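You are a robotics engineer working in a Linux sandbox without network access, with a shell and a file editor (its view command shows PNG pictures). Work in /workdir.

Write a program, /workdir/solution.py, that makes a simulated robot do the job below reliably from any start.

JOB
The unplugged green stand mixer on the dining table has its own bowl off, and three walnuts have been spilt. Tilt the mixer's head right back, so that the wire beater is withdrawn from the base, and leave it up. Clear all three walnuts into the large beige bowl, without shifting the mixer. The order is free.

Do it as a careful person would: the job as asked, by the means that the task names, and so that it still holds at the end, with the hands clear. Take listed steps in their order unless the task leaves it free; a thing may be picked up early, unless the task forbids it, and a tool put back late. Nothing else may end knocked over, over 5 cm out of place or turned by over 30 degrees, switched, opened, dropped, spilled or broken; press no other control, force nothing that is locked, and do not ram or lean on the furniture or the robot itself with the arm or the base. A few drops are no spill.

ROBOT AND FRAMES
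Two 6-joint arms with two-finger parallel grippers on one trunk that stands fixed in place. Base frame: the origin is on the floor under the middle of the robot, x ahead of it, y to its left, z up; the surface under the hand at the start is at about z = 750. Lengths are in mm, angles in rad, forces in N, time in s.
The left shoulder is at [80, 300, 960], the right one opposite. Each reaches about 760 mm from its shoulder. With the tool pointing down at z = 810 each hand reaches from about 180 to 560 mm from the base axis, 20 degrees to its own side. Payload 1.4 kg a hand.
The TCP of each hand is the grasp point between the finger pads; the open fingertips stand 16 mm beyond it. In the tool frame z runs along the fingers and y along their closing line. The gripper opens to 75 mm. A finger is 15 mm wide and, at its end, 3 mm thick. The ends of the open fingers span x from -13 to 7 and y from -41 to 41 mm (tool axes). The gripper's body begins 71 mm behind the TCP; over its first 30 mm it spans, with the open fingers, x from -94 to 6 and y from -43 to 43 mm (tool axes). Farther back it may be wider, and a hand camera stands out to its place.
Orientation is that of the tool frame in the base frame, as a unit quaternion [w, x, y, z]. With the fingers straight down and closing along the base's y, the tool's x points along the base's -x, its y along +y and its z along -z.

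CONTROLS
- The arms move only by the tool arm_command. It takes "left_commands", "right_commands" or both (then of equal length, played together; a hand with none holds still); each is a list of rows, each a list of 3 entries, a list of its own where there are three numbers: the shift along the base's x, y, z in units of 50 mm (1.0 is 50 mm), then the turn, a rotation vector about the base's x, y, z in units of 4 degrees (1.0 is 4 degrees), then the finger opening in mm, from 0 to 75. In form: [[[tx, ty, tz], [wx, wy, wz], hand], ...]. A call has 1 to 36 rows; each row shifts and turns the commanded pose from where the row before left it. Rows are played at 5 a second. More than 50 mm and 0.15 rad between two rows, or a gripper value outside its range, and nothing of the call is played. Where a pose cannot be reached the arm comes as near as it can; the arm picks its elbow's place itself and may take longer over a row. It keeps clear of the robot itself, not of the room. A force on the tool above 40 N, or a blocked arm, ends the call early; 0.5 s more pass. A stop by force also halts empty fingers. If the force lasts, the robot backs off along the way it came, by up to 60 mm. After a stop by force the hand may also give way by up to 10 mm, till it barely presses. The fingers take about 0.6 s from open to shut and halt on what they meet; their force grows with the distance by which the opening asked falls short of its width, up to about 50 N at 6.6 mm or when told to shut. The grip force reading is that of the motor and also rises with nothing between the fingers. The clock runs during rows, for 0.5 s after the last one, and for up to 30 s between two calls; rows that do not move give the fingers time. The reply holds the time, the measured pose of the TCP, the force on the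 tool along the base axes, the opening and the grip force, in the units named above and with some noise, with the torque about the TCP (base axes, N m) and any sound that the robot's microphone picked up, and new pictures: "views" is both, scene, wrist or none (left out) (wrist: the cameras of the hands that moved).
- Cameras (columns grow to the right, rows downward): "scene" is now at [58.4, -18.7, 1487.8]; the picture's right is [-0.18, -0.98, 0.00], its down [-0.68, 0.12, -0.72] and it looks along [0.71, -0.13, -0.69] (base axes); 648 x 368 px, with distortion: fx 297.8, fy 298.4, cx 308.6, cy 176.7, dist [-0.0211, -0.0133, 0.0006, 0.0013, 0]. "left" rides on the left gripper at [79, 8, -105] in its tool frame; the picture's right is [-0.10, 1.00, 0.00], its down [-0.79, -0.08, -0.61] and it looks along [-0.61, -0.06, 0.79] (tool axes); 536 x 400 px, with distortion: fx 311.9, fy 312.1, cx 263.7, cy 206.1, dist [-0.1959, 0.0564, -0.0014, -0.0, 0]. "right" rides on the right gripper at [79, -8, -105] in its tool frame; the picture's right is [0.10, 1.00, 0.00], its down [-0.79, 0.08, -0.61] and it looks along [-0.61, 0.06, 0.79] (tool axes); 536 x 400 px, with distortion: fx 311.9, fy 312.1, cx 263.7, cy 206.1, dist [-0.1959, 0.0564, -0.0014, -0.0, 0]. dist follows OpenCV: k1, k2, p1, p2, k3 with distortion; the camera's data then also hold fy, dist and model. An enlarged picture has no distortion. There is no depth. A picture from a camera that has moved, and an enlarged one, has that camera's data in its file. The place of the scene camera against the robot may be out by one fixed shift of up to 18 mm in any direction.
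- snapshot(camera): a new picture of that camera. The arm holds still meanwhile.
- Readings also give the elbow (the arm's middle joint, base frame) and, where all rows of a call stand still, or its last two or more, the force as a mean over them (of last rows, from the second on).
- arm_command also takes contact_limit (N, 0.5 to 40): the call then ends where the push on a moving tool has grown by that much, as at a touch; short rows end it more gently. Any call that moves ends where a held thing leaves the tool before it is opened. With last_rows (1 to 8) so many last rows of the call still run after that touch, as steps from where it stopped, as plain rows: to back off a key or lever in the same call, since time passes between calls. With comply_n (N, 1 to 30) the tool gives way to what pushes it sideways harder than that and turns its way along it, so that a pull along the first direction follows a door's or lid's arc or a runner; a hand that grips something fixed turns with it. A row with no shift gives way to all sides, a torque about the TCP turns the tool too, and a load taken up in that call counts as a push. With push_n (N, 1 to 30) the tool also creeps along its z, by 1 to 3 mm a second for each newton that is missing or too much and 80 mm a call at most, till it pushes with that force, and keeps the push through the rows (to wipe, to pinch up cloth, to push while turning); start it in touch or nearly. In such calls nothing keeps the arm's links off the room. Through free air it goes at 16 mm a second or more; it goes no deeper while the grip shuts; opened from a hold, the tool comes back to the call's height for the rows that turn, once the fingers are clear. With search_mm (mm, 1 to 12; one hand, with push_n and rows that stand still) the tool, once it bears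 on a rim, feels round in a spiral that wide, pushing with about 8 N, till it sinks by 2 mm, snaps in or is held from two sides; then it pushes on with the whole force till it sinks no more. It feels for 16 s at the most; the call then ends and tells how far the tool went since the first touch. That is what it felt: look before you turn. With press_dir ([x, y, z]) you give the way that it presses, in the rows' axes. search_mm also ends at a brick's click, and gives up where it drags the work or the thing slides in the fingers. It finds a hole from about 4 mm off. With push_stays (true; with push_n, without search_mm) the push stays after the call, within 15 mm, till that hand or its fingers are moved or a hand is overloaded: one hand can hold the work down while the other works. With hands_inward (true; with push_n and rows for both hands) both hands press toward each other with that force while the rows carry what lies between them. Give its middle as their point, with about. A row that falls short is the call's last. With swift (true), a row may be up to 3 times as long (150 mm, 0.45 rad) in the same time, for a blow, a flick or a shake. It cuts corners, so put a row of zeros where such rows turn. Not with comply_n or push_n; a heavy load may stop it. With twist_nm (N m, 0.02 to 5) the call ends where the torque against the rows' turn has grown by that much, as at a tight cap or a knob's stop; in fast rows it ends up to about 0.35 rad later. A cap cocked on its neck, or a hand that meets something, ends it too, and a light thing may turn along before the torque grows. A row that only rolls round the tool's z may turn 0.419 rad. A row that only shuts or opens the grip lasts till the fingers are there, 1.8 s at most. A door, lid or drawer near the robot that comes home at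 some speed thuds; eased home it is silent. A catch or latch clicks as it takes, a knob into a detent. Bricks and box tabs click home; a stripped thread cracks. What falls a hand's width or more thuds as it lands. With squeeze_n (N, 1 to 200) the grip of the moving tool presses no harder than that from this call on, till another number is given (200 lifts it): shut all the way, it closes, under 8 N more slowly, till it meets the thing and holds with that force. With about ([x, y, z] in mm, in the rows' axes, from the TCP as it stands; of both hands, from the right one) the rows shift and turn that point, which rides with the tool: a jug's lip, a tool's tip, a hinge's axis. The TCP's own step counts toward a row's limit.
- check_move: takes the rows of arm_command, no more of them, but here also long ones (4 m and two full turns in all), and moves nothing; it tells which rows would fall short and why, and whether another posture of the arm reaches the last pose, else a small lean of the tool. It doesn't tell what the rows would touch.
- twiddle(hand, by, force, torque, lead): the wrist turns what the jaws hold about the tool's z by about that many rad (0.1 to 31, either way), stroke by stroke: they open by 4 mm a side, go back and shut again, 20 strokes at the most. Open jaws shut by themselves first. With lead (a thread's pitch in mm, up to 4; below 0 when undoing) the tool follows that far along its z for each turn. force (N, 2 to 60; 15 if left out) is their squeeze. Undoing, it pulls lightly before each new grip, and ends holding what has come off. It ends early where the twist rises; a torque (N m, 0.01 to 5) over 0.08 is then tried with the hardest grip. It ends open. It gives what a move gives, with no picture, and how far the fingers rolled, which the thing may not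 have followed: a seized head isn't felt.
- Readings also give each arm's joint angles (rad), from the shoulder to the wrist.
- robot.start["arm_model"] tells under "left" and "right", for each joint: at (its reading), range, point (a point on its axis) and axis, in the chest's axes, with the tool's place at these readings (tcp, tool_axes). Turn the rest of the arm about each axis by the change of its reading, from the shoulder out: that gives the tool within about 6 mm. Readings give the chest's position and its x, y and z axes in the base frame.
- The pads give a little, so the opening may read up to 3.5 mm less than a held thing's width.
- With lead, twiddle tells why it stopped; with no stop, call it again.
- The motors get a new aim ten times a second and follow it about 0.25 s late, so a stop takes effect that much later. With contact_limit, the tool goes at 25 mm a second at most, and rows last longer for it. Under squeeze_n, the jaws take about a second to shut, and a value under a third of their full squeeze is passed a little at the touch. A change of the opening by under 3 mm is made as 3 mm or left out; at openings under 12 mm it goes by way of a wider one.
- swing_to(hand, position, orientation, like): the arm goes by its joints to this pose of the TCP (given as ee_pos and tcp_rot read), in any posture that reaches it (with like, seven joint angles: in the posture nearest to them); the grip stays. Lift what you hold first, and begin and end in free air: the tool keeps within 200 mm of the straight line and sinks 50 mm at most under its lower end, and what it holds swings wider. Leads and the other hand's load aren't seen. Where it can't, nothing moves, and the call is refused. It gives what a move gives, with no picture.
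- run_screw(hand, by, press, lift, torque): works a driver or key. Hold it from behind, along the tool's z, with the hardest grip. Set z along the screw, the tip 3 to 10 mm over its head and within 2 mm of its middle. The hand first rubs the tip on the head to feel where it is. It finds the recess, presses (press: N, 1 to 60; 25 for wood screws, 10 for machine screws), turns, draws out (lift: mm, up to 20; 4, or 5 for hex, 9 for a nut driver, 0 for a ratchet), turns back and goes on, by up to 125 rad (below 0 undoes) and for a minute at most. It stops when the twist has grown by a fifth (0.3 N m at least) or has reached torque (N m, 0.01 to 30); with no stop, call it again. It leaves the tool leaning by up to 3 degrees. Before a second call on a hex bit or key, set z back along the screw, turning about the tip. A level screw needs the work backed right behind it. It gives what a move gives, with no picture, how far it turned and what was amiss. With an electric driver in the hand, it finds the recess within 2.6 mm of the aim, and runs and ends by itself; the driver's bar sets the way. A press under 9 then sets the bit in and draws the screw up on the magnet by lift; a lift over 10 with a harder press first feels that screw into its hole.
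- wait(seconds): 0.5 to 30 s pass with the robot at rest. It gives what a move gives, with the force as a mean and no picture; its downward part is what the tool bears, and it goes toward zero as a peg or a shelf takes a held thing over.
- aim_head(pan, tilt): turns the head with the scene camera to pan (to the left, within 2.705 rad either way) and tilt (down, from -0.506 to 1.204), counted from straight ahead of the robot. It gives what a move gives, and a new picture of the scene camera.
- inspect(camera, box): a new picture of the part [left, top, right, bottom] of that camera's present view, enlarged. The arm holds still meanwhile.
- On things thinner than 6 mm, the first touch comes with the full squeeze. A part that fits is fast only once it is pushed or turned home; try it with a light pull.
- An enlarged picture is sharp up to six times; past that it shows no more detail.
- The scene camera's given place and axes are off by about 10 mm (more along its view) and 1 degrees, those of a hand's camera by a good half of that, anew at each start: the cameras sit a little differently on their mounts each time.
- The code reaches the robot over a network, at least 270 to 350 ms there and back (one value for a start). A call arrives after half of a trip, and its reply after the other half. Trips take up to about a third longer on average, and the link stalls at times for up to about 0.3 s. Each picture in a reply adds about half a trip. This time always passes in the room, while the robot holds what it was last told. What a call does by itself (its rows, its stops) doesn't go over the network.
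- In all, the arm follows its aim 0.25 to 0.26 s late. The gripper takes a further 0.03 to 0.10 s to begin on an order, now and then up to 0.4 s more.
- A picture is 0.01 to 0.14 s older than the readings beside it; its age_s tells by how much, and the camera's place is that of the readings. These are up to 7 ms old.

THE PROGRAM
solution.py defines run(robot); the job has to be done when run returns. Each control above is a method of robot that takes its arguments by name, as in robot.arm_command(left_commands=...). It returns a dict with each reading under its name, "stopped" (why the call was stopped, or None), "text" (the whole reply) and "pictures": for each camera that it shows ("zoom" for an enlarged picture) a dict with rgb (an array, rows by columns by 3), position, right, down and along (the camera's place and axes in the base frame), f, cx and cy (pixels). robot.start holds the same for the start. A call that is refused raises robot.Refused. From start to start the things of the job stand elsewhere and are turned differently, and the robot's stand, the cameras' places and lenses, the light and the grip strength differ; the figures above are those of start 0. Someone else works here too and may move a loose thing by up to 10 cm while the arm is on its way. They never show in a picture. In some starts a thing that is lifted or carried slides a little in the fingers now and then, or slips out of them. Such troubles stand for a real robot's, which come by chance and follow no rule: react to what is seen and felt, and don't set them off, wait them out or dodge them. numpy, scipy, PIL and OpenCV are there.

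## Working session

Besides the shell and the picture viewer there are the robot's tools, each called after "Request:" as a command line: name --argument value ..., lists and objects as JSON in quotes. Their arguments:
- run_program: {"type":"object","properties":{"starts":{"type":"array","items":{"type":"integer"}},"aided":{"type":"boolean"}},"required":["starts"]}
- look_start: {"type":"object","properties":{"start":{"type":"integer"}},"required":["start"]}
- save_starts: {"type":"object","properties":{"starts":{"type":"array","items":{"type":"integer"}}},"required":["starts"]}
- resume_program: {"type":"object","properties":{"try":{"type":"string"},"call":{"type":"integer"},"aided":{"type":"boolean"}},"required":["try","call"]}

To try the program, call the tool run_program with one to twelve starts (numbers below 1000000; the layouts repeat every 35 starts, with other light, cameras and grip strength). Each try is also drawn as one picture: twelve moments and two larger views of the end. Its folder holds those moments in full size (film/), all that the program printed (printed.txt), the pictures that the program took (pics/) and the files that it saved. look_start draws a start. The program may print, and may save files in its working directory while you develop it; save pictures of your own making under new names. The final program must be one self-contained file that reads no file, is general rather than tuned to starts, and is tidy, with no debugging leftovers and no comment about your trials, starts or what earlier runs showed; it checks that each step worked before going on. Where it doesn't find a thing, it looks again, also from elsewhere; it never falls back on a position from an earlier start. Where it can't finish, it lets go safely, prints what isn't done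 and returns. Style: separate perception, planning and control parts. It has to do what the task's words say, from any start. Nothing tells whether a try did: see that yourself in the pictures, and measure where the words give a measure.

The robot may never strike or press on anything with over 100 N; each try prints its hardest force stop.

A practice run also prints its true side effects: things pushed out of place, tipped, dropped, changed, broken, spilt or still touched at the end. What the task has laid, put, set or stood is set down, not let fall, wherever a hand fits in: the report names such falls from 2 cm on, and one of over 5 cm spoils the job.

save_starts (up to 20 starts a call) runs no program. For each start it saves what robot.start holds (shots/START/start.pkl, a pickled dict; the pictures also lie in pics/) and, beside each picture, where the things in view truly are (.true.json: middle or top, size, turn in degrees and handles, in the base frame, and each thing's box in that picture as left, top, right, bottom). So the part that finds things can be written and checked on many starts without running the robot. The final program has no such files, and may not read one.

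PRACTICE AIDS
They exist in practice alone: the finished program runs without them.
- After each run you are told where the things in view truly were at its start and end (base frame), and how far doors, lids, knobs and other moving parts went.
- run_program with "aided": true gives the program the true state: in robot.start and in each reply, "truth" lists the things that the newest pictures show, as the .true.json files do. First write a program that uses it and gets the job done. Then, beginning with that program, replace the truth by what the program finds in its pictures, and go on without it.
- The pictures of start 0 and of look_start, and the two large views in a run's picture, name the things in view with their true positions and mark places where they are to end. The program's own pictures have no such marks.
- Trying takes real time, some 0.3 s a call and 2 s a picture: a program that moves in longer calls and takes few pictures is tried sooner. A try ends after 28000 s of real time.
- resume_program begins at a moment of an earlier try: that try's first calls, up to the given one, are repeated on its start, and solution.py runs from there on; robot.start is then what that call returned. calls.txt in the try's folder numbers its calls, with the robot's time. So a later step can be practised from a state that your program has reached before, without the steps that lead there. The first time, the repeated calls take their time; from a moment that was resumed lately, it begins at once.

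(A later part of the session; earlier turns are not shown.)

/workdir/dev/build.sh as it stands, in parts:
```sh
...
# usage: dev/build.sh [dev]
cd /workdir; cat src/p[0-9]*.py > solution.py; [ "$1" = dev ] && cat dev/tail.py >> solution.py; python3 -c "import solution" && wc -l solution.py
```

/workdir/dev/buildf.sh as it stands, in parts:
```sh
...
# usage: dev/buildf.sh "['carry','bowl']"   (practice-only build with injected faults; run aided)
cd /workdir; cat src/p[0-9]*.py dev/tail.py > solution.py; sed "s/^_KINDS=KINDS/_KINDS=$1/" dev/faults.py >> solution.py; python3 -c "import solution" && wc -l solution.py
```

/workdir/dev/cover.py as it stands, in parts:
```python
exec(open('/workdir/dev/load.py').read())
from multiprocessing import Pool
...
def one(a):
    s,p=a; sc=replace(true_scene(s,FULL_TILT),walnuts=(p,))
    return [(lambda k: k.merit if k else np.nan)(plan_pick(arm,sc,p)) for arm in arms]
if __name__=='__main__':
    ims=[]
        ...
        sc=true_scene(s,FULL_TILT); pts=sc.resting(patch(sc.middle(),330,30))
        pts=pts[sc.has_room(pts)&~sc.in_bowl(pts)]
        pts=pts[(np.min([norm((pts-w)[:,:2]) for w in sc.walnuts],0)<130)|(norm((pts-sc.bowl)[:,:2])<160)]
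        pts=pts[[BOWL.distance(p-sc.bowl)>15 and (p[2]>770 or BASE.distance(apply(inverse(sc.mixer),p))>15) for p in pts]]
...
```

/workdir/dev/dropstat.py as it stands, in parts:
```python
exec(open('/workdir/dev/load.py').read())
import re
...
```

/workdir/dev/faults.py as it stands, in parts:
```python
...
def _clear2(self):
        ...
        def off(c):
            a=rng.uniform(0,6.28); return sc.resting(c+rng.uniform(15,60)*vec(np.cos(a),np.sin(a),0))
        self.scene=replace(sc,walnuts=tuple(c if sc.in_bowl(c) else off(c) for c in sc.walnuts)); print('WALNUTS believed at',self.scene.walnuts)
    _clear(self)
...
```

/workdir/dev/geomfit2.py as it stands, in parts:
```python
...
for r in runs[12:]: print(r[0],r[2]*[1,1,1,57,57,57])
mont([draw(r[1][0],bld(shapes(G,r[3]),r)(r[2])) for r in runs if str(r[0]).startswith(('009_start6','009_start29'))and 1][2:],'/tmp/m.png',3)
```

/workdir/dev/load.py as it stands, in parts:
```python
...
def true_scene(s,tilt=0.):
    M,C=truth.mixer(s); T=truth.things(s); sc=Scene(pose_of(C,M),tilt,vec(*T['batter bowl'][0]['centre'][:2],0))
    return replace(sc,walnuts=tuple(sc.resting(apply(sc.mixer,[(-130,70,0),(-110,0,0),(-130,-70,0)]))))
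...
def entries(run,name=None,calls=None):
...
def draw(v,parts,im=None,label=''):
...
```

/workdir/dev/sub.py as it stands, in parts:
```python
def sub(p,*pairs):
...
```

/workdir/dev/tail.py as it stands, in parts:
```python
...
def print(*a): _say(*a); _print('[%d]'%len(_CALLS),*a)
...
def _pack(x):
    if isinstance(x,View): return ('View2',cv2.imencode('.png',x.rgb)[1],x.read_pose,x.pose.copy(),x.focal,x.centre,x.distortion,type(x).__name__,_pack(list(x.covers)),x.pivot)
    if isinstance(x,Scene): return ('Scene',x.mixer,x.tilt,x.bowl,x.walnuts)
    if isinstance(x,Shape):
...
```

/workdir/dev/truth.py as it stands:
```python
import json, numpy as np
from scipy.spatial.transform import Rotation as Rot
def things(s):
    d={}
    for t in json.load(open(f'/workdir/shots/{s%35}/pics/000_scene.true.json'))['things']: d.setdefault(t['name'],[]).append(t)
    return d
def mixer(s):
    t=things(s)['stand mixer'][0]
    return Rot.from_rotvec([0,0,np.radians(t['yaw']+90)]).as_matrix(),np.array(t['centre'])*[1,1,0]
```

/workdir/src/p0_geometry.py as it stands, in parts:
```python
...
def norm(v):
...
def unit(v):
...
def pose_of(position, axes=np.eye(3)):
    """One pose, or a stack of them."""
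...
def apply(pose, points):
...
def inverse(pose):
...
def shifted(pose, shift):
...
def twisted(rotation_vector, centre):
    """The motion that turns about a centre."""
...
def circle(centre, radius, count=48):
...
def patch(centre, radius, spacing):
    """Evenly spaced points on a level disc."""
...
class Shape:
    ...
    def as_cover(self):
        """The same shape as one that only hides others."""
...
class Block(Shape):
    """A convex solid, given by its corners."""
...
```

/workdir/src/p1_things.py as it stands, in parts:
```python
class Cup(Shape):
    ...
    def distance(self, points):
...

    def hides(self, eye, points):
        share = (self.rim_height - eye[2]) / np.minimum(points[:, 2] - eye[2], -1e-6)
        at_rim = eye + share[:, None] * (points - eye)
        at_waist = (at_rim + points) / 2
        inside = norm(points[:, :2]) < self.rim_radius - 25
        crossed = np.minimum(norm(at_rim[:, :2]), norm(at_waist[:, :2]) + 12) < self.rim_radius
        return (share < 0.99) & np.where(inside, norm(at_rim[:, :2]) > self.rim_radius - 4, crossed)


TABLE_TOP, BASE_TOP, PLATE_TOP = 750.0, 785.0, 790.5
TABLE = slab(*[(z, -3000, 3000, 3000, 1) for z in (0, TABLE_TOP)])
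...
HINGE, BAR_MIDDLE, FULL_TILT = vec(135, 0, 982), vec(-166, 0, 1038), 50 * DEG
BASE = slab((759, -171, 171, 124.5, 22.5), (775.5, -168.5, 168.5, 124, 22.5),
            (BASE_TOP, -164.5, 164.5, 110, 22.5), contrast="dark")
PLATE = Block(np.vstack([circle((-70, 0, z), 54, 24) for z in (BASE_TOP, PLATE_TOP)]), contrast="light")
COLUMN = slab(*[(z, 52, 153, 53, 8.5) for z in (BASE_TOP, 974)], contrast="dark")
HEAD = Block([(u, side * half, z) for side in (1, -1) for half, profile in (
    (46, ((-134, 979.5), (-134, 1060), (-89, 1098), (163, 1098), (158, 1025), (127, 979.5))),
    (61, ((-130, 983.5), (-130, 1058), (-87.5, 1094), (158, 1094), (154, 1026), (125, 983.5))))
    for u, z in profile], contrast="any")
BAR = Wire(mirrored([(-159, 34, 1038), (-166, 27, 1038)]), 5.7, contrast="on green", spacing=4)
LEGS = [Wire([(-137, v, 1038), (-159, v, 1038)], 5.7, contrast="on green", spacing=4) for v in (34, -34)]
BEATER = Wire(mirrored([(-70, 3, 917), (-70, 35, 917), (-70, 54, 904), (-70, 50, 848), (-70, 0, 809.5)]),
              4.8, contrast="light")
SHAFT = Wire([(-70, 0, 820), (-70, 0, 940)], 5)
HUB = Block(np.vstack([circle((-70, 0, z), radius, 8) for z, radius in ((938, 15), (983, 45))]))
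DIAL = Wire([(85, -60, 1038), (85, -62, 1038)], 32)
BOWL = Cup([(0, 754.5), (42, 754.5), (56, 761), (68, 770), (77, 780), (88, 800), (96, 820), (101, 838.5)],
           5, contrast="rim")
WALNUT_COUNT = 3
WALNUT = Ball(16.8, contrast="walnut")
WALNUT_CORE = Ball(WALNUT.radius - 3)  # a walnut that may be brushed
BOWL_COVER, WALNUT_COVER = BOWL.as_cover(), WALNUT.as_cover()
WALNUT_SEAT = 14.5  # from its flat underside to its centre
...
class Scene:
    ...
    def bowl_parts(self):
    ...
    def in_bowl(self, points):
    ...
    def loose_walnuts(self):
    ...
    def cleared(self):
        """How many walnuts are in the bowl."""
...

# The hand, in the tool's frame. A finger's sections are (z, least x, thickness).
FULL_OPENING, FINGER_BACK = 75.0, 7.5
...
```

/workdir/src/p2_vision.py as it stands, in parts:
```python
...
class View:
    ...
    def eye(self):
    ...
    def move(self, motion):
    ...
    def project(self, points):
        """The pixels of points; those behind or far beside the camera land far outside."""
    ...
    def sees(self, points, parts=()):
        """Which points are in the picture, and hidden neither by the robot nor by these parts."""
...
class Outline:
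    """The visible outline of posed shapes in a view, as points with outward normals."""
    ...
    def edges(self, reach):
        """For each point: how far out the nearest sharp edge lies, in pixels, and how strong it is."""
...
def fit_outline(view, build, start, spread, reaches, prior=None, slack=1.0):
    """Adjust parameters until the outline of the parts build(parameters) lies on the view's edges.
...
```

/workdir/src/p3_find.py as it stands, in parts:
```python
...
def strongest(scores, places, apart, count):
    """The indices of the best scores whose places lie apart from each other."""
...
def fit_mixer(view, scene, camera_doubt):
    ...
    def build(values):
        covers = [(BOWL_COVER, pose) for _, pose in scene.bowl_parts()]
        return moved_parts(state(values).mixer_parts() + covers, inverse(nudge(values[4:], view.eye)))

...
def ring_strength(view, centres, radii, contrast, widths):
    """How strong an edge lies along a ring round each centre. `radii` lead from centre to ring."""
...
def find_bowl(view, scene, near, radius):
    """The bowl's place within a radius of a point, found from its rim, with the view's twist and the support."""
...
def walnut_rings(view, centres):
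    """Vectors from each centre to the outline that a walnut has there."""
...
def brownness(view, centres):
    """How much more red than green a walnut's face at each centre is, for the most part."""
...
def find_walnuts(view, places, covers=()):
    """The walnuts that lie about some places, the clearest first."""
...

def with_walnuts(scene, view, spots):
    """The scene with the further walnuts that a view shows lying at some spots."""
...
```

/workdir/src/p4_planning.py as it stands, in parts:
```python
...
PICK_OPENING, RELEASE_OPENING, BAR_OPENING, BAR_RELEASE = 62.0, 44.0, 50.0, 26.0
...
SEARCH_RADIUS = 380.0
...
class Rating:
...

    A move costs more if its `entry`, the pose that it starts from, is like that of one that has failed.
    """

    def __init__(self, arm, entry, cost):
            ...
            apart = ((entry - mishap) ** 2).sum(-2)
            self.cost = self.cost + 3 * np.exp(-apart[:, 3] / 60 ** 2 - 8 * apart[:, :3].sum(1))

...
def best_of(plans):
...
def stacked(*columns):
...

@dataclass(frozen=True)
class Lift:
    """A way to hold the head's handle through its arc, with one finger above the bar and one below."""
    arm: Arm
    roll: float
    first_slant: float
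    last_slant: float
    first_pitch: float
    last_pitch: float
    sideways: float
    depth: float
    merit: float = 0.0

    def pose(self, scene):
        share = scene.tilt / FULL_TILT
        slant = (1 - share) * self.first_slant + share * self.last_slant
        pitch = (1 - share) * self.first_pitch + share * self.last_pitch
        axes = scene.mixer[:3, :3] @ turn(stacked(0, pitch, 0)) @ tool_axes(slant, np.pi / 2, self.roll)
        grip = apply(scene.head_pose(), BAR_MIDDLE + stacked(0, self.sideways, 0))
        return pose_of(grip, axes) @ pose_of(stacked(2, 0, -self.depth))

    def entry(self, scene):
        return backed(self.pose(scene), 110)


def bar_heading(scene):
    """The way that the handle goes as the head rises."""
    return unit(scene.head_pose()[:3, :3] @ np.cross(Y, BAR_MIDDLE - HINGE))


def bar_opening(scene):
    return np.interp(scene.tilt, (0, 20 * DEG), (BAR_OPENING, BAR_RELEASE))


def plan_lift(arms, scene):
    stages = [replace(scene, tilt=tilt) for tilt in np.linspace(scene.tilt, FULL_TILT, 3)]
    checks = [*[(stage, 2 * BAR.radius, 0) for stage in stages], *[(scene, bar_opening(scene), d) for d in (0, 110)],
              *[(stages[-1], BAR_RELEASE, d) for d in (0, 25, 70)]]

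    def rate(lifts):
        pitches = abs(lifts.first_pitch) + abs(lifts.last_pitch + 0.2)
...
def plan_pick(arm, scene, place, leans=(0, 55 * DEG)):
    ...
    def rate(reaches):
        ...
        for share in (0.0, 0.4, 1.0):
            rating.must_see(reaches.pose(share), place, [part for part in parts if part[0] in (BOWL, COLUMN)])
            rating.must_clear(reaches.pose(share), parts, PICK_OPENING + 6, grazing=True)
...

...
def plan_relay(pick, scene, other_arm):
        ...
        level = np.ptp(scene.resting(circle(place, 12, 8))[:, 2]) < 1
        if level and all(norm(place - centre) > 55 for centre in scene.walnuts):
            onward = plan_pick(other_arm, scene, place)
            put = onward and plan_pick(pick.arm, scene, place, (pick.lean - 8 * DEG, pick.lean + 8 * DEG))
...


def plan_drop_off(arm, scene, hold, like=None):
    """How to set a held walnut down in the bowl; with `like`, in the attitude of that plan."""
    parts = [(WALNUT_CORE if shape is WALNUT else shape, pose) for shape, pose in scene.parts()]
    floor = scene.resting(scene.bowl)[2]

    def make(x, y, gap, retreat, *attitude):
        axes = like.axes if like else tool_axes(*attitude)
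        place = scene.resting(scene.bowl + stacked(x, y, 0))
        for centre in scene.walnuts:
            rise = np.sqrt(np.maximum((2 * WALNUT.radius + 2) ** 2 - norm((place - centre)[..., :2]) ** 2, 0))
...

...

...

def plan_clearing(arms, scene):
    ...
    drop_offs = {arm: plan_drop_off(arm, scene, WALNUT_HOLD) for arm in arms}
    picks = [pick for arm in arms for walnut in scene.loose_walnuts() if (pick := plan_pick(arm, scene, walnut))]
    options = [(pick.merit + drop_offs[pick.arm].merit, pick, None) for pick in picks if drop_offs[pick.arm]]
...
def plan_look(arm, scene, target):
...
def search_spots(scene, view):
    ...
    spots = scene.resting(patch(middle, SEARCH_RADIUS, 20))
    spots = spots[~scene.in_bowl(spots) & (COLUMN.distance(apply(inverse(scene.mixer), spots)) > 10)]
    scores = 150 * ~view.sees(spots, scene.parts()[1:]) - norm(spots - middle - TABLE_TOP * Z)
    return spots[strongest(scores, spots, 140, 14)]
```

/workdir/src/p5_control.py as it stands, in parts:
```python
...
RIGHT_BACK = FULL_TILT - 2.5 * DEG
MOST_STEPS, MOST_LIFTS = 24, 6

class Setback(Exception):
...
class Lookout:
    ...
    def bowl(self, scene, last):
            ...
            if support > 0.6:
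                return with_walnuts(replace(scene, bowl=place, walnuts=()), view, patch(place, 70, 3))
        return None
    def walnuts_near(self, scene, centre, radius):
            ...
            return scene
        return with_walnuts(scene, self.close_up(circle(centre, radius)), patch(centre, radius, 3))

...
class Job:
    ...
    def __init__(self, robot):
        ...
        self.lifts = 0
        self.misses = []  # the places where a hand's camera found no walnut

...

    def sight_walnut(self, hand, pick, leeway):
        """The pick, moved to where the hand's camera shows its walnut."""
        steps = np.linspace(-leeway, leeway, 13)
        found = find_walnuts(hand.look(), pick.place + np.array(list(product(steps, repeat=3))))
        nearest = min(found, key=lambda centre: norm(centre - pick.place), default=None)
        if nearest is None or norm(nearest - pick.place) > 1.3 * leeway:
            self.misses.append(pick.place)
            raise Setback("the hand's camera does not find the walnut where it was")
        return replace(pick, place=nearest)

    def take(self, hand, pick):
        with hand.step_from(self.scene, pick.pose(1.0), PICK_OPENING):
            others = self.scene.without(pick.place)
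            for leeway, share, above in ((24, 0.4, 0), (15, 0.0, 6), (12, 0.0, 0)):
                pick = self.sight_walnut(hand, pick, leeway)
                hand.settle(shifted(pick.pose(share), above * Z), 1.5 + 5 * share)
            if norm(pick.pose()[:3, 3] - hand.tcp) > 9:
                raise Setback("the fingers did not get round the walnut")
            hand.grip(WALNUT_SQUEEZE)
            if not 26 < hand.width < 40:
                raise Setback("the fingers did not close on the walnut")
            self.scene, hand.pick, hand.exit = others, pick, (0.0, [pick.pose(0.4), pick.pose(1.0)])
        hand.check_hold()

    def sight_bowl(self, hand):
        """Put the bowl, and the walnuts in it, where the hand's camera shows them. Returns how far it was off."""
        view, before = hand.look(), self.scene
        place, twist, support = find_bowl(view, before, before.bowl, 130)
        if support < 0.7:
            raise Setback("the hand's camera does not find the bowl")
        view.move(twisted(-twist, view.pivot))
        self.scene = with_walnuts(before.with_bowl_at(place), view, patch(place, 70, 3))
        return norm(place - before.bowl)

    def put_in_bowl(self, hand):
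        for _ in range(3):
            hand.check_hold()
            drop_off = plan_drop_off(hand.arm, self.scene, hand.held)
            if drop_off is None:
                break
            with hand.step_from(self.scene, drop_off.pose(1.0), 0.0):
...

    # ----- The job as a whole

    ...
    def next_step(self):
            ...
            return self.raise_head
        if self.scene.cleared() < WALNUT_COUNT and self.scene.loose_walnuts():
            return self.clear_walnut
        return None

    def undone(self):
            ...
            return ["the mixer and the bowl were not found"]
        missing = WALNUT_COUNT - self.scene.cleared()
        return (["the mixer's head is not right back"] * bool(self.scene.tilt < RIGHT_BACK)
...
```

View /tmp/a.png

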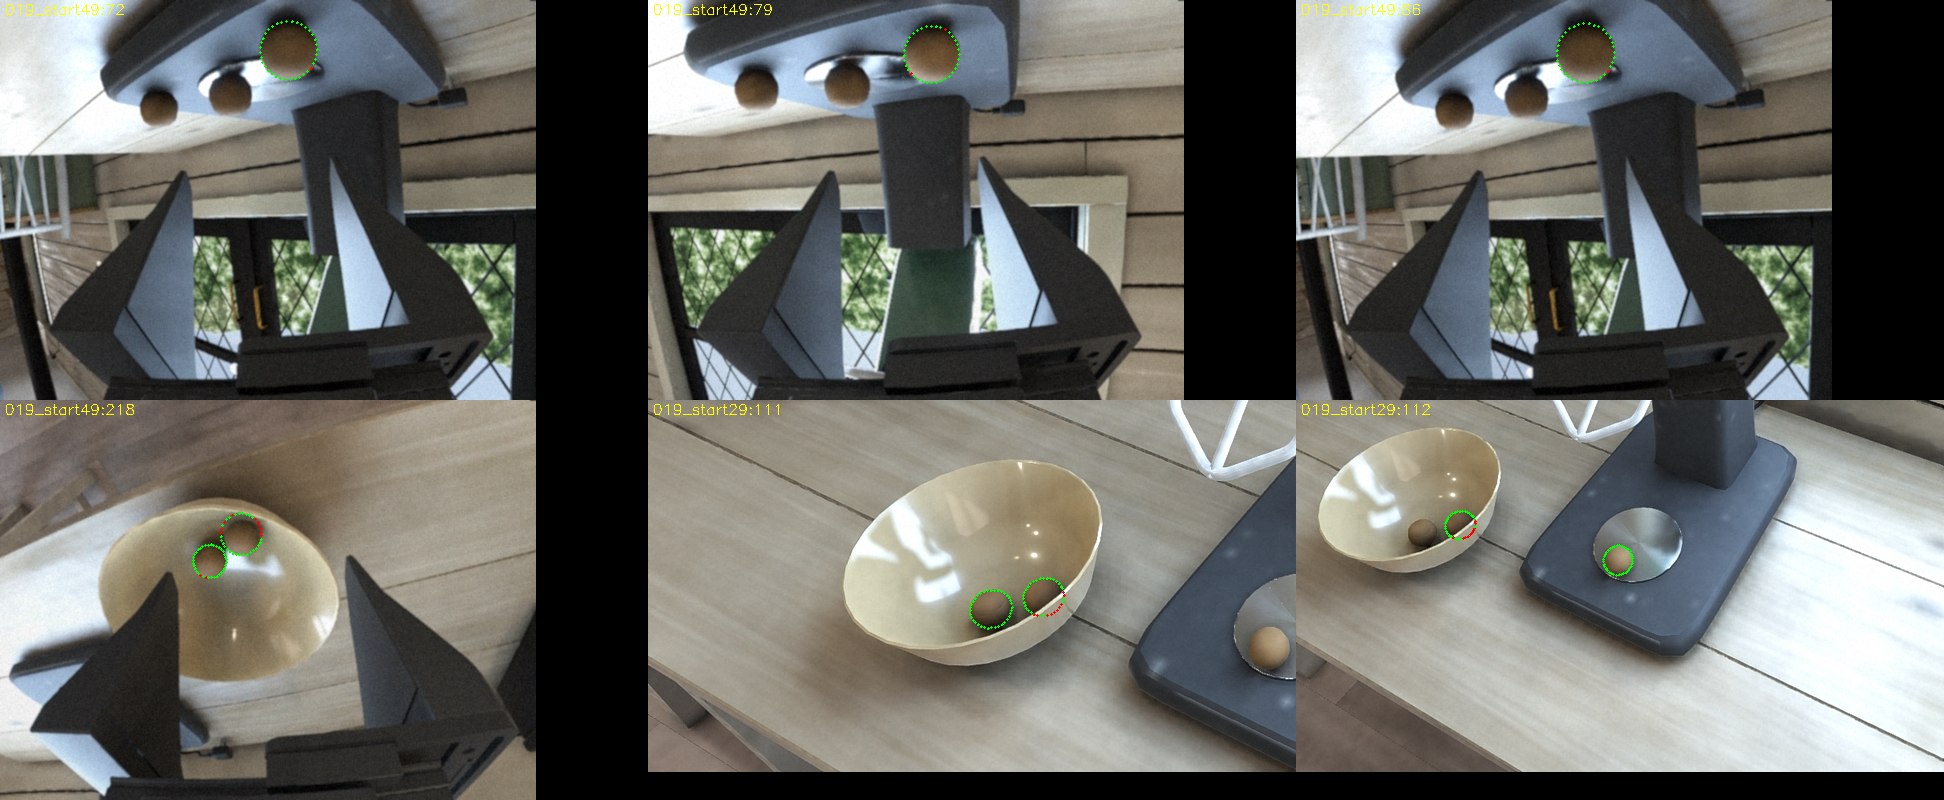

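View /tmp/b.png

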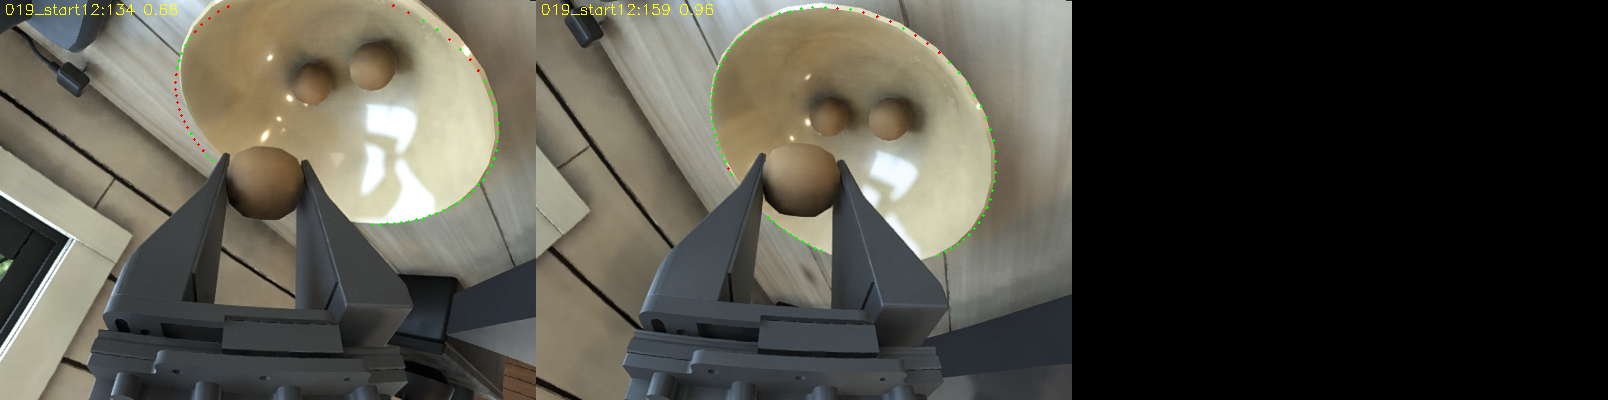

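```bash
cd /workdir; cp -r src dev/src_before_split; python3 - <<'EOF'
exec(open('dev/sub.py').read())
s=open('src/p1_things.py').read()
old_scene=s[s.index('@dataclass(frozen=True)\nclass Scene:'):s.index("# The hand, in the tool's frame.")]
new_scene='''@dataclass(frozen=True)
class Scene:
    """Where the things stand. `tilt` is the angle of the mixer's head.

    `loose` holds the centres of the walnuts outside the bowl, and `cleared` those of the walnuts in it.
    """
    mixer: np.ndarray
    tilt: float = 0.0
    bowl: np.ndarray = None
    loose: tuple = ()
    cleared: tuple = ()

    def head_pose(self):
        return self.mixer @ twisted(self.tilt * Y, HINGE)

    def mixer_parts(self):
        head = self.head_pose()
        return ([(shape, self.mixer) for shape in (BASE, PLATE, COLUMN)]
                + [(shape, head) for shape in (HEAD, BAR, *LEGS, BEATER, SHAFT, HUB, DIAL)])

    def parts(self):
        return [(TABLE, np.eye(4)), *self.mixer_parts(), (BOWL, pose_of(self.bowl)),
                *[(WALNUT, pose_of(centre)) for centre in self.loose + self.cleared]]

    def solids(self):
        """The parts that a loose walnut can neither lie in nor be seen through."""
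        return [(BASE.as_cover(), self.mixer), (COLUMN.as_cover(), self.mixer), (BOWL_BODY, pose_of(self.bowl))]

    def middle(self):
        """The point on the floor half way between the bowl and the front of the mixer."""
        return (self.bowl + apply(self.mixer, -120 * X)) * (0.5, 0.5, 0)

    def moved(self, shift):
        return replace(self.with_bowl_at(self.bowl + shift), mixer=shifted(self.mixer, shift),
                       loose=tuple(centre + shift for centre in self.loose))

    def with_bowl_at(self, place):
        """The scene with the bowl, and what is in it, at another place."""
        return replace(self, bowl=place, cleared=tuple(centre + place - self.bowl for centre in self.cleared))

    def without(self, walnut):
        return replace(self, loose=tuple(centre for centre in self.loose if norm(centre - walnut) > WALNUT.radius))

    def has_room(self, centres):
        """Whether a loose walnut could lie at each centre without cutting into the mixer or the bowl."""
        return np.min([shape.distance(apply(inverse(pose), centres)) for shape, pose in self.solids()], 0) > 7

    def resting(self, points):
        """Where the centre of a walnut would be if it lay on the mixer or the table at each point's x and y."""
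        points = np.array(points, float)
        on_mixer = apply(inverse(self.mixer), points) * (1, 1, 0)
        height = np.full(points.shape[:-1], TABLE_TOP)
        for shape, top in ((BASE, BASE_TOP), (PLATE, PLATE_TOP)):
            height = np.where(shape.distance(on_mixer + (top - 0.5) * Z) < 0, top, height)
        points[..., 2] = height + WALNUT_SEAT
        return points

    def resting_in_bowl(self, points):
        """Where the centre of a walnut would be if it lay in the bowl at each point's x and y."""
        points = np.array(points, float)
        radius = norm((points - self.bowl)[..., :2])
        points[..., 2] = self.bowl[2] + np.interp(radius, (36, 46, 56, 64, 74), (772, 777, 785, 794, 812))
        return points


'''
sub('p1_things.py',(old_scene,new_scene),
('''    def hides(self, eye, points):
        share = (self.rim_height - eye[2]) / np.minimum(points[:, 2] - eye[2], -1e-6)
        at_rim = eye + share[:, None] * (points - eye)
        at_waist = (at_rim + points) / 2
        inside = norm(points[:, :2]) < self.rim_radius - 25
        crossed = np.minimum(norm(at_rim[:, :2]), norm(at_waist[:, :2]) + 12) < self.rim_radius
        return (share < 0.99) & np.where(inside, norm(at_rim[:, :2]) > self.rim_radius - 4, crossed)
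''','''    def hides(self, eye, points):
        """Which points inside the cup lie behind its wall."""
        share = (self.rim_height - eye[2]) / np.minimum(points[:, 2] - eye[2], -1e-6)
        at_rim = eye + share[:, None] * (points - eye)
        return norm(at_rim[:, :2]) > self.rim_radius - 4
'''),
('''WALNUT_COUNT = 3
''','''BOWL_BODY = Block(np.vstack([circle(z * Z, radius + 2, 24) for radius, z in BOWL.section.ends]))  # as if full
WALNUT_COUNT = 3
'''))
s=open('src/p3_find.py').read()
sub('p3_find.py',
('''        covers = [(BOWL_COVER, pose) for _, pose in scene.bowl_parts()]
''','''        covers = [] if scene.bowl is None else [(BOWL_BODY, pose_of(scene.bowl))]
'''),
(s[s.index('def with_walnuts('):],'''def with_loose_walnuts(scene, view, spots):
    """The scene with the further walnuts that a view shows lying at some spots outside the bowl."""
    def possible(centres):
        return centres[scene.has_room(centres) & view.sees(centres, scene.solids())]

    found = possible(np.reshape(find_walnuts(view, possible(scene.resting(spots)), scene.solids()), (-1, 3)))
    new = [centre for centre in found if all(norm(centre - known) > 26 for known in scene.loose)]
    return replace(scene, loose=(*scene.loose, *new))


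def with_cleared_walnuts(scene, view):
    """The scene with the walnuts that a view shows in the bowl, unless more are known there.

    The finds of different views are not added up, so that no walnut is counted twice.
    """
    found = find_walnuts(view, scene.resting_in_bowl(patch(scene.bowl, 60, 3)), [(BOWL_COVER, pose_of(scene.bowl))])
    return replace(scene, cleared=max(tuple(found), scene.cleared, key=len))
'''))
sub('p4_planning.py',
('''[part for part in parts if part[0] in (BOWL, COLUMN)])''','''scene.solids())'''),
('''for centre in scene.walnuts):
            onward''','''for centre in scene.loose):
            onward'''),
('floor = scene.resting(scene.bowl)[2]','floor = scene.resting_in_bowl(scene.bowl)[2]'),
('''        place = scene.resting(scene.bowl + stacked(x, y, 0))
        for centre in scene.walnuts:''','''        place = scene.resting_in_bowl(scene.bowl + stacked(x, y, 0))
        for centre in scene.cleared:'''),
('scene.loose_walnuts() if','scene.loose if'),
('''    spots = spots[~scene.in_bowl(spots) & (COLUMN.distance(apply(inverse(scene.mixer), spots)) > 10)]
    scores = 150 * ~view.sees(spots, scene.parts()[1:]) - norm(spots - middle - TABLE_TOP * Z)''',
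'''    spots = spots[scene.has_room(spots)]
    scores = 150 * ~view.sees(spots, scene.solids() + scene.mixer_parts()) - norm(spots - middle - TABLE_TOP * Z)'''),
('''    A move costs more if its `entry`, the pose that it starts from, is like that of one that has failed.''',
'''    A move costs more if its `entry`, the pose that it starts from, is near or like that of one that has failed.'''),
('''self.cost = self.cost + 3 * np.exp(-apart[:, 3] / 60 ** 2 - 8 * apart[:, :3].sum(1))''',
'''self.cost = self.cost + 2 * np.exp(-apart[:, 3] / 80 ** 2) * (1 + np.exp(-8 * apart[:, :3].sum(1)))'''))
s=open('src/p5_control.py').read()
sub('p5_control.py',
('MOST_STEPS, MOST_LIFTS = 24, 6','MOST_STEPS, MOST_LIFTS, MOST_MISSES = 24, 6, 5'),
('return with_walnuts(replace(scene, bowl=place, walnuts=()), view, patch(place, 70, 3))','return with_cleared_walnuts(Scene(scene.mixer, scene.tilt, place), view)'),
('return with_walnuts(scene, self.close_up(','return with_loose_walnuts(scene, self.close_up('),
("self.misses = []  # the places where a hand's camera found no walnut","self.misses = []  # the places from which a walnut could not be taken"),
(s[s.index('    def sight_walnut('):s.index('    # ----- The job as a whole')],'''    def sight_walnut(self, hand, pick, leeway):
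        """The pick, moved to where the hand's camera shows its walnut."""
        steps = np.linspace(-leeway, leeway, 17)
        found = find_walnuts(hand.look(), pick.place + np.array(list(product(steps, repeat=3))))
        nearest = min(found, key=lambda centre: norm(centre - pick.place), default=None)
        if nearest is None or norm(nearest - pick.place) > 1.3 * leeway:
            raise Setback("the hand's camera does not find the walnut where it was")
        return replace(pick, place=nearest)

    def take(self, hand, pick):
        with hand.step_from(self.scene, pick.pose(1.0), PICK_OPENING):
            others = self.scene.without(pick.place)
            for leeway, share, above in ((38, 0.4, 0), (20, 0.0, 6), (14, 0.0, 0)):
                pick = self.sight_walnut(hand, pick, leeway)
                hand.settle(shifted(pick.pose(share), above * Z), 1.5 + 5 * share)
            if norm(pick.pose()[:3, 3] - hand.tcp) > 9:
                raise Setback("the fingers did not get round the walnut")
            hand.grip(WALNUT_SQUEEZE)
            if not 26 < hand.width < 40:
                raise Setback("the fingers did not close on the walnut")
            self.scene, hand.pick, hand.exit = others, pick, (0.0, [pick.pose(0.4), pick.pose(1.0)])
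        hand.check_hold()

    def sight_bowl(self, hand):
        """The scene with the bowl, and the walnuts in it, where the hand's camera shows them."""
        view = hand.look()
        place, twist, support = find_bowl(view, self.scene, self.scene.bowl, 130)
        if support < 0.6:
            raise Setback("the hand's camera does not find the bowl")
        view.move(twisted(-twist, view.pivot))
        return with_cleared_walnuts(self.scene.with_bowl_at(place), view)

    def put_in_bowl(self, hand):
        """Carry the held walnut over the bowl, follow the bowl if it is not where it was, and set the walnut in it."""
        for _ in range(3):
            hand.check_hold()
            drop_off = plan_drop_off(hand.arm, self.scene, hand.held)
            if drop_off is None:
                break
            with hand.step_from(self.scene, drop_off.pose(1.0), 0.0):
                expected, self.scene = self.scene.bowl, self.sight_bowl(hand)
                if norm(self.scene.bowl - expected) < 30:
                    drop_off = plan_drop_off(hand.arm, self.scene, drop_off.hold, like=drop_off)
                    if drop_off:
                        hand.set_down(drop_off)
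                        return
        raise Setback("the hand cannot reach into the bowl")

    def clear_walnut(self):
        pick, relay = plan_clearing(self.arms, self.scene)
        if pick is None:
            self.misses += self.scene.loose
            raise Setback("no hand can bring a walnut to the bowl")
        hand = self.hand_of(pick)
        try:
            self.take(hand, pick)
        except Setback:
            self.misses.append(pick.place)
            raise
        if relay:
            hand.put_on_level(self.scene, replace(relay, place=relay.place + hand.pick.place - pick.place))
        else:
            self.put_in_bowl(hand)

    # ----- Looking round

    def hand_above(self, target):
        """A hand that has been brought to look down on a point, or None if neither can."""
        look = best_of(plan_look(arm, self.scene, target) for arm in self.arms)
        if look is None:
            return None
        self.hand_of(look).travel(self.scene, look.pose(), FULL_OPENING)
        return self.hand_of(look)

    def looks(self):
        """Look at the scene, pausing after each look: the survey, into the bowl, over the table and behind things."""
        self.scene = self.lookout.survey(self.scene)
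        yield
        if hand := self.hand_above(self.scene.resting_in_bowl(self.scene.bowl)):
            self.scene = self.sight_bowl(hand).with_bowl_at(self.scene.bowl)
            hand.rest(self.scene)
            yield
        middle = self.scene.middle() + TABLE_TOP * Z
        for tile in sorted(patch(middle, SEARCH_RADIUS, 220), key=lambda tile: norm(tile - middle)):
            self.scene = self.lookout.walnuts_near(self.scene, tile, 175)
            yield
        for spot in search_spots(self.scene, self.lookout.wide):
            if hand := self.hand_above(spot):
                self.scene = with_loose_walnuts(self.scene, hand.look(), patch(spot, 150, 3))
                hand.rest(self.scene)
                yield

    def look_round(self):
        """Look till the next step is plain or all the walnuts are seen in the bowl."""
        for _ in self.looks():
            for centre in self.scene.loose:
                if sum(norm(centre - miss) < 25 for miss in self.misses) >= MOST_MISSES:
                    self.scene = self.scene.without(centre)
            if self.next_step() or len(self.scene.cleared) >= WALNUT_COUNT:
                return

'''),
('''        if self.scene.cleared() < WALNUT_COUNT and self.scene.loose_walnuts():
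            return self.clear_walnut
        return None
''','''        return self.clear_walnut if self.scene.loose else None
'''),
('missing = WALNUT_COUNT - self.scene.cleared()','missing = max(WALNUT_COUNT - len(self.scene.cleared), len(self.scene.loose))'))
# dev helpers
import re
for f,a,b in (('dev/tail.py',"x.bowl,x.walnuts)","x.bowl,x.loose,x.cleared)"),('dev/load.py','replace(sc,walnuts=','replace(sc,loose='),('dev/plantest.py','sc.walnuts','sc.loose'),
   ('dev/faults.py',"replace(sc,walnuts=tuple(c if sc.in_bowl(c) else off(c) for c in sc.walnuts)); print('WALNUTS believed at',self.scene.walnuts)","replace(sc,loose=tuple(map(off,sc.loose))); print('WALNUTS believed at',self.scene.loose)"),
   ('dev/cover.py','walnuts=(p,)','loose=(p,)'),('dev/cover.py','sc.walnuts','sc.loose'),('dev/cover.py','&~sc.in_bowl(pts)','')):
    t=open(f).read(); assert a in t,(f,a); open(f,'w').write(t.replace(a,b))
EOF
grep -n "walnuts\b" src/*.py | grep -v '"""\|#\|def \|find_walnuts\|with_.*_walnuts' ; grep -n "bowl_parts\|in_bowl(" src/*.py; dev/build.sh dev
```

```text
src/p1_things.py:61:    `loose` holds the centres of the walnuts outside the bowl, and `cleared` those of the walnuts in it.
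src/p5_control.py:453:                + [f"{missing} of the walnuts not seen in the bowl"] * (missing > 0))
src/p5_control.py:468:        print(f"Not done: {undone}." if undone else "Done: the head is right back and the walnuts are in the bowl.")
src/p1_things.py:114:    def resting_in_bowl(self, points):
src/p3_find.py:173:    found = find_walnuts(view, scene.resting_in_bowl(patch(scene.bowl, 60, 3)), [(BOWL_COVER, pose_of(scene.bowl))])
src/p4_planning.py:227:    floor = scene.resting_in_bowl(scene.bowl)[2]
src/p4_planning.py:231:        place = scene.resting_in_bowl(scene.bowl + stacked(x, y, 0))
src/p5_control.py:358:    def put_in_bowl(self, hand):
src/p5_control.py:388:            self.put_in_bowl(hand)
src/p5_control.py:404:        if hand := self.hand_above(self.scene.resting_in_bowl(self.scene.bowl)):
1700 solution.py
```

```bash
cd /workdir; cat > dev/walstat.py <<'EOF'
exec(open('/workdir/dev/load.py').read())
# replays the walnut searches of aided runs; lists misses and false finds
import collections
from multiprocessing import Pool
def one(run):
    ims=[]; n=collections.Counter(); out=[]; seen=set()
    for name,c,a,k,r,t in entries(run):
        T=lambda nm:[np.array(x['centre']) for x in t or [] if x['name']==nm]
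        if name=='find_bowl':
            bc=c; bsc=Scene(a[1].mixer,a[1].tilt,r[0])
            if T('batter bowl'): tb=T('batter bowl')[0]
            if not isinstance(a[0],HandView): off=(r[0]-tb)*(1,1,0); sc=bsc
        if name!='find_walnuts': continue
        v,places=a[:2]; hand=isinstance(v,HandView); tr=[w+off*(not hand) for w in T('walnut')]; tol=22 if hand else 10
        inb=[norm((w-tb)[:2])<65 and w[2]<800 for w in T('walnut')]
        if c==bc: kind='bowl'; got=with_cleared_walnuts(bsc,v).cleared; want=[w for w,i in zip(tr,inb) if i]
        elif len(a)>2:
            if not len(places): continue
            kind='loose'; got=with_loose_walnuts(sc,v,places).loose
            want=[w for w,i in zip(tr,inb) if not i and norm(places-w).min()<9 and v.sees(w[None],sc.solids())[0]]; tr=[w for w,i in zip(tr,inb) if not i]
        else: continue
        miss=[w for w in want if all(norm(w-g)>tol for g in got)]; false=[g for g in got if all(norm(w-g)>tol for w in tr)]
        n[kind,hand,'want']+=len(want); n[kind,hand,'miss']+=len(miss); n[kind,hand,'false']+=len(false); n[kind,hand,'toomany']+=len(got)>len(want) and kind=='bowl'
        key=(kind,hand,len(want),len(got))
        if (miss or false) and key not in seen:
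            seen.add(key); out.append(' '.join(map(str,(run[5:],c,kind+'*'*hand,'miss',[w.round().tolist() for w in miss],'false',[w.round().tolist() for w in false]))))
            for w in (miss+false)[:1]:
                p=v.project(w).astype(int); im=v.rgb[:,:,::-1].copy()
                for g in got: im=draw(v,[(WALNUT,pose_of(g))],im)
                p=np.clip(p,0,v.size.astype(int)-1); im=np.pad(im,((80,80),(80,80),(0,0)))[p[1]:p[1]+160,p[0]:p[0]+160]; im=cv2.resize(im,(200,200)); cv2.putText(im,f'{run[5:]}:{c}',(2,12),0,.4,(0,255,255)); ims.append(im)
    return n,out,ims
if __name__=='__main__':
    with Pool(2) as P: R=P.map(one,sys.argv[1:])
    print('\n'.join(l for r in R for l in r[1])); print(sorted(sum((r[0] for r in R),collections.Counter()).items())); ims=[i for r in R for i in r[2]]
    if ims:
        while len(ims)%7: ims.append(ims[0]*0)
        cv2.imwrite('/tmp/m.png',np.vstack([np.hstack(ims[i:i+7]) for i in range(0,min(len(ims),35),7)]))
EOF
time OMP_NUM_THREADS=1 OPENBLAS_NUM_THREADS=1 timeout 570 python3 dev/walstat.py runs/014_* runs/015_* runs/017_* runs/018_* runs/019_*
```

```text
015_start115 99 bowl* miss [[440.0, 301.0, 773.0]] false []
015_start127 105 bowl miss [[358.0, 122.0, 772.0]] false [[355.0, 119.0, 785.0]]
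015_start127 127 bowl miss [[358.0, 122.0, 772.0]] false [[355.0, 119.0, 785.0]]
017_start6 214 loose* miss [[400.0, -20.0, 765.0]] false []
019_start12 113 bowl miss [[445.0, 150.0, 772.0]] false []
019_start12 168 bowl miss [[444.0, 151.0, 772.0]] false []
019_start12 171 bowl* miss [[446.0, 120.0, 773.0]] false []
019_start49 146 bowl* miss [[468.0, 160.0, 771.0]] false []
019_start64 131 bowl miss [[692.0, 141.0, 772.0]] false [[680.0, 137.0, 784.0]]
[(('bowl', False, 'false'), 3), (('bowl', False, 'miss'), 6), (('bowl', False, 'want'), 243), (('bowl', True, 'miss'), 3), (('bowl', True, 'want'), 122), (('loose', False, 'want'), 398), (('loose', True, 'miss'), 1), (('loose', True, 'want'), 7)]
real	1m8.696s
user	1m54.327s
sys	0m5.286s
```

View /tmp/m.png

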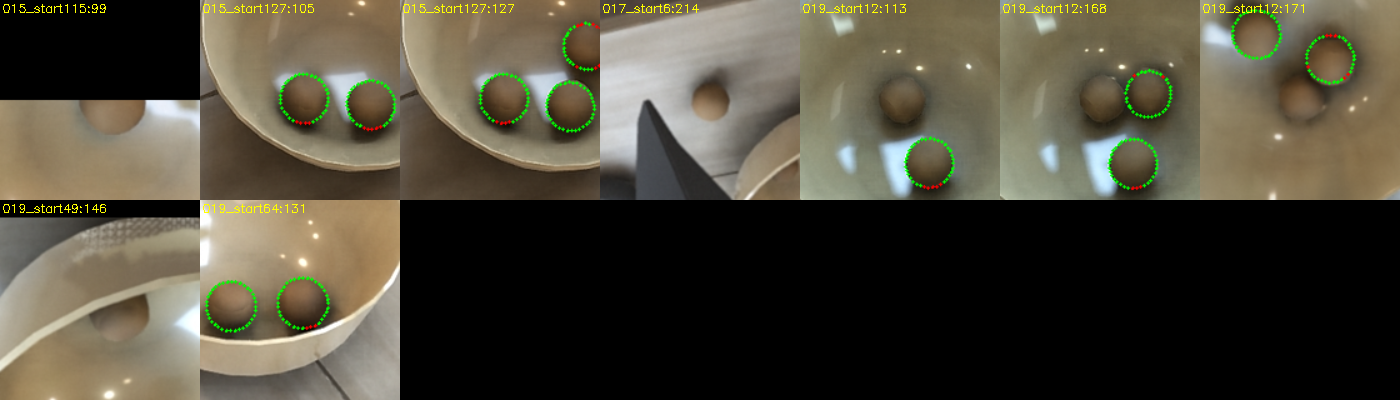

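```bash
cd /workdir; cat > dev/likeness.py <<'EOF'
exec(open('/workdir/dev/load.py').read())
from multiprocessing import Pool
def measure(view,place,covers):
    def build(centre): return [(WALNUT, pose_of(centre)), *covers]
    size = view.focal[0] * WALNUT.radius / norm(place - view.eye)
    reaches = [max(least, int(size / part)) for least, part in ((4, 3), (4, 3), (4, 4), (3, 6))]
    slack = max(1.0, size / 18)
    centre, support = fit_outline(view, build, place, (15, 15, view.HEIGHT_DOUBT), reaches, slack=slack)
    outline = Outline(view, build(centre))
    if len(outline.part)<15: return centre,0,0,0,size
    offset, strength = outline.edges(reaches[-1])
    return centre,support,np.mean((abs(offset) < 1.8 * slack) * strength / (strength + 0.2)),brownness(view,centre[None])[0],size
def one(run):
    rows=[]
    for name,c,a,k,r,t in entries(run):
        T=lambda nm:[np.array(x['centre']) for x in t or [] if x['name']==nm]
        if name=='find_bowl':
            bc=c; bsc=Scene(a[1].mixer,a[1].tilt,r[0])
            if T('batter bowl'): tb=T('batter bowl')[0]
        if name!='find_walnuts' or c!=bc: continue
        v=a[0]; hand=isinstance(v,HandView); tr=[w+bsc.bowl-(tb-796*Z) for w in T('walnut') if norm((w-tb)[:2])<65 and w[2]<800]
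        places=bsc.resting_in_bowl(patch(bsc.bowl,60,3)); cov=[(BOWL_COVER,pose_of(bsc.bowl))]
        places = places[v.sees(places)]; places = places[brownness(v, places) > -0.04]
        if not len(places): continue
        scores = ring_strength(v, places, walnut_rings(v, places), "walnut", (0.08, 0.2))
        directions = unit(places - v.eye) * norm(places - v.eye).mean()
        idx=strongest(np.where(scores > 0.1, scores, -np.inf), directions, 11, 14)
        M=[measure(v,measure(v,places[i],cov)[0],cov)+(scores[i],) for i in idx]
        ang=lambda p,q: norm(unit(p-v.eye)-unit(q-v.eye))*norm(q-v.eye)
        for w in tr:
            m=[x for x in M if ang(x[0],w)<9]
            if m: rows.append((1,hand,run[5:],c,*max(m,key=lambda x:x[2])[1:]))
        rows+=[(0,hand,run[5:],c,*x[1:]) for x in M if all(ang(x[0],w)>24 for w in tr)]
    return rows
if __name__=='__main__':
    with Pool(2) as P: R=sum(P.map(one,sys.argv[1:]),[])
    lk=lambda r:r[5]+.6*min(r[6],.2)
    f=lambda r:print(r[2],r[3],'*'*r[1],'sup %.2f clar %.2f brown %.2f size %.0f ring %.2f like %.2f'%(*r[4:],lk(r)))
    print('true'); [f(r) for r in sorted([r for r in R if r[0]],key=lk)[:10]]
    print('false'); [f(r) for r in sorted([r for r in R if not r[0] and r[4]>.6],key=lk)[-10:]]
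EOF
time OMP_NUM_THREADS=1 OPENBLAS_NUM_THREADS=1 timeout 570 python3 dev/likeness.py runs/014_* runs/015_* runs/017_* runs/018_* runs/019_*
```

```text
true
019_start12 171 * sup 0.75 clar 0.30 brown 0.21 size 18 ring 0.39 like 0.42
019_start12 168  sup 0.78 clar 0.35 brown 0.13 size 18 ring 0.50 like 0.43
019_start12 143  sup 0.86 clar 0.35 brown 0.15 size 18 ring 0.49 like 0.44
019_start49 146 * sup 0.72 clar 0.38 brown 0.11 size 22 ring 0.33 like 0.44
019_start12 113  sup 0.92 clar 0.36 brown 0.15 size 18 ring 0.49 like 0.45
019_start12 120  sup 0.89 clar 0.37 brown 0.14 size 18 ring 0.49 like 0.45
019_start12 171 * sup 0.81 clar 0.33 brown 0.22 size 18 ring 0.51 like 0.45
017_start6 153 * sup 0.92 clar 0.37 brown 0.14 size 17 ring 0.34 like 0.46
019_start11 162  sup 0.83 clar 0.36 brown 0.19 size 17 ring 0.54 like 0.47
017_start6 142 * sup 0.92 clar 0.39 brown 0.14 size 17 ring 0.26 like 0.47
false
015_start131 112  sup 0.65 clar 0.23 brown 0.07 size 18 ring 0.30 like 0.28
015_start131 135  sup 0.71 clar 0.24 brown 0.08 size 18 ring 0.35 like 0.29
017_start1 128 * sup 0.82 clar 0.29 brown 0.01 size 24 ring 0.37 like 0.30
014_start29 127  sup 0.65 clar 0.23 brown 0.12 size 17 ring 0.38 like 0.30
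015_start112 121 * sup 0.80 clar 0.25 brown 0.09 size 19 ring 0.28 like 0.31
018_start18 127  sup 0.61 clar 0.24 brown 0.12 size 19 ring 0.39 like 0.31
real	0m33.342s
user	0m59.359s
sys	0m0.539s
```

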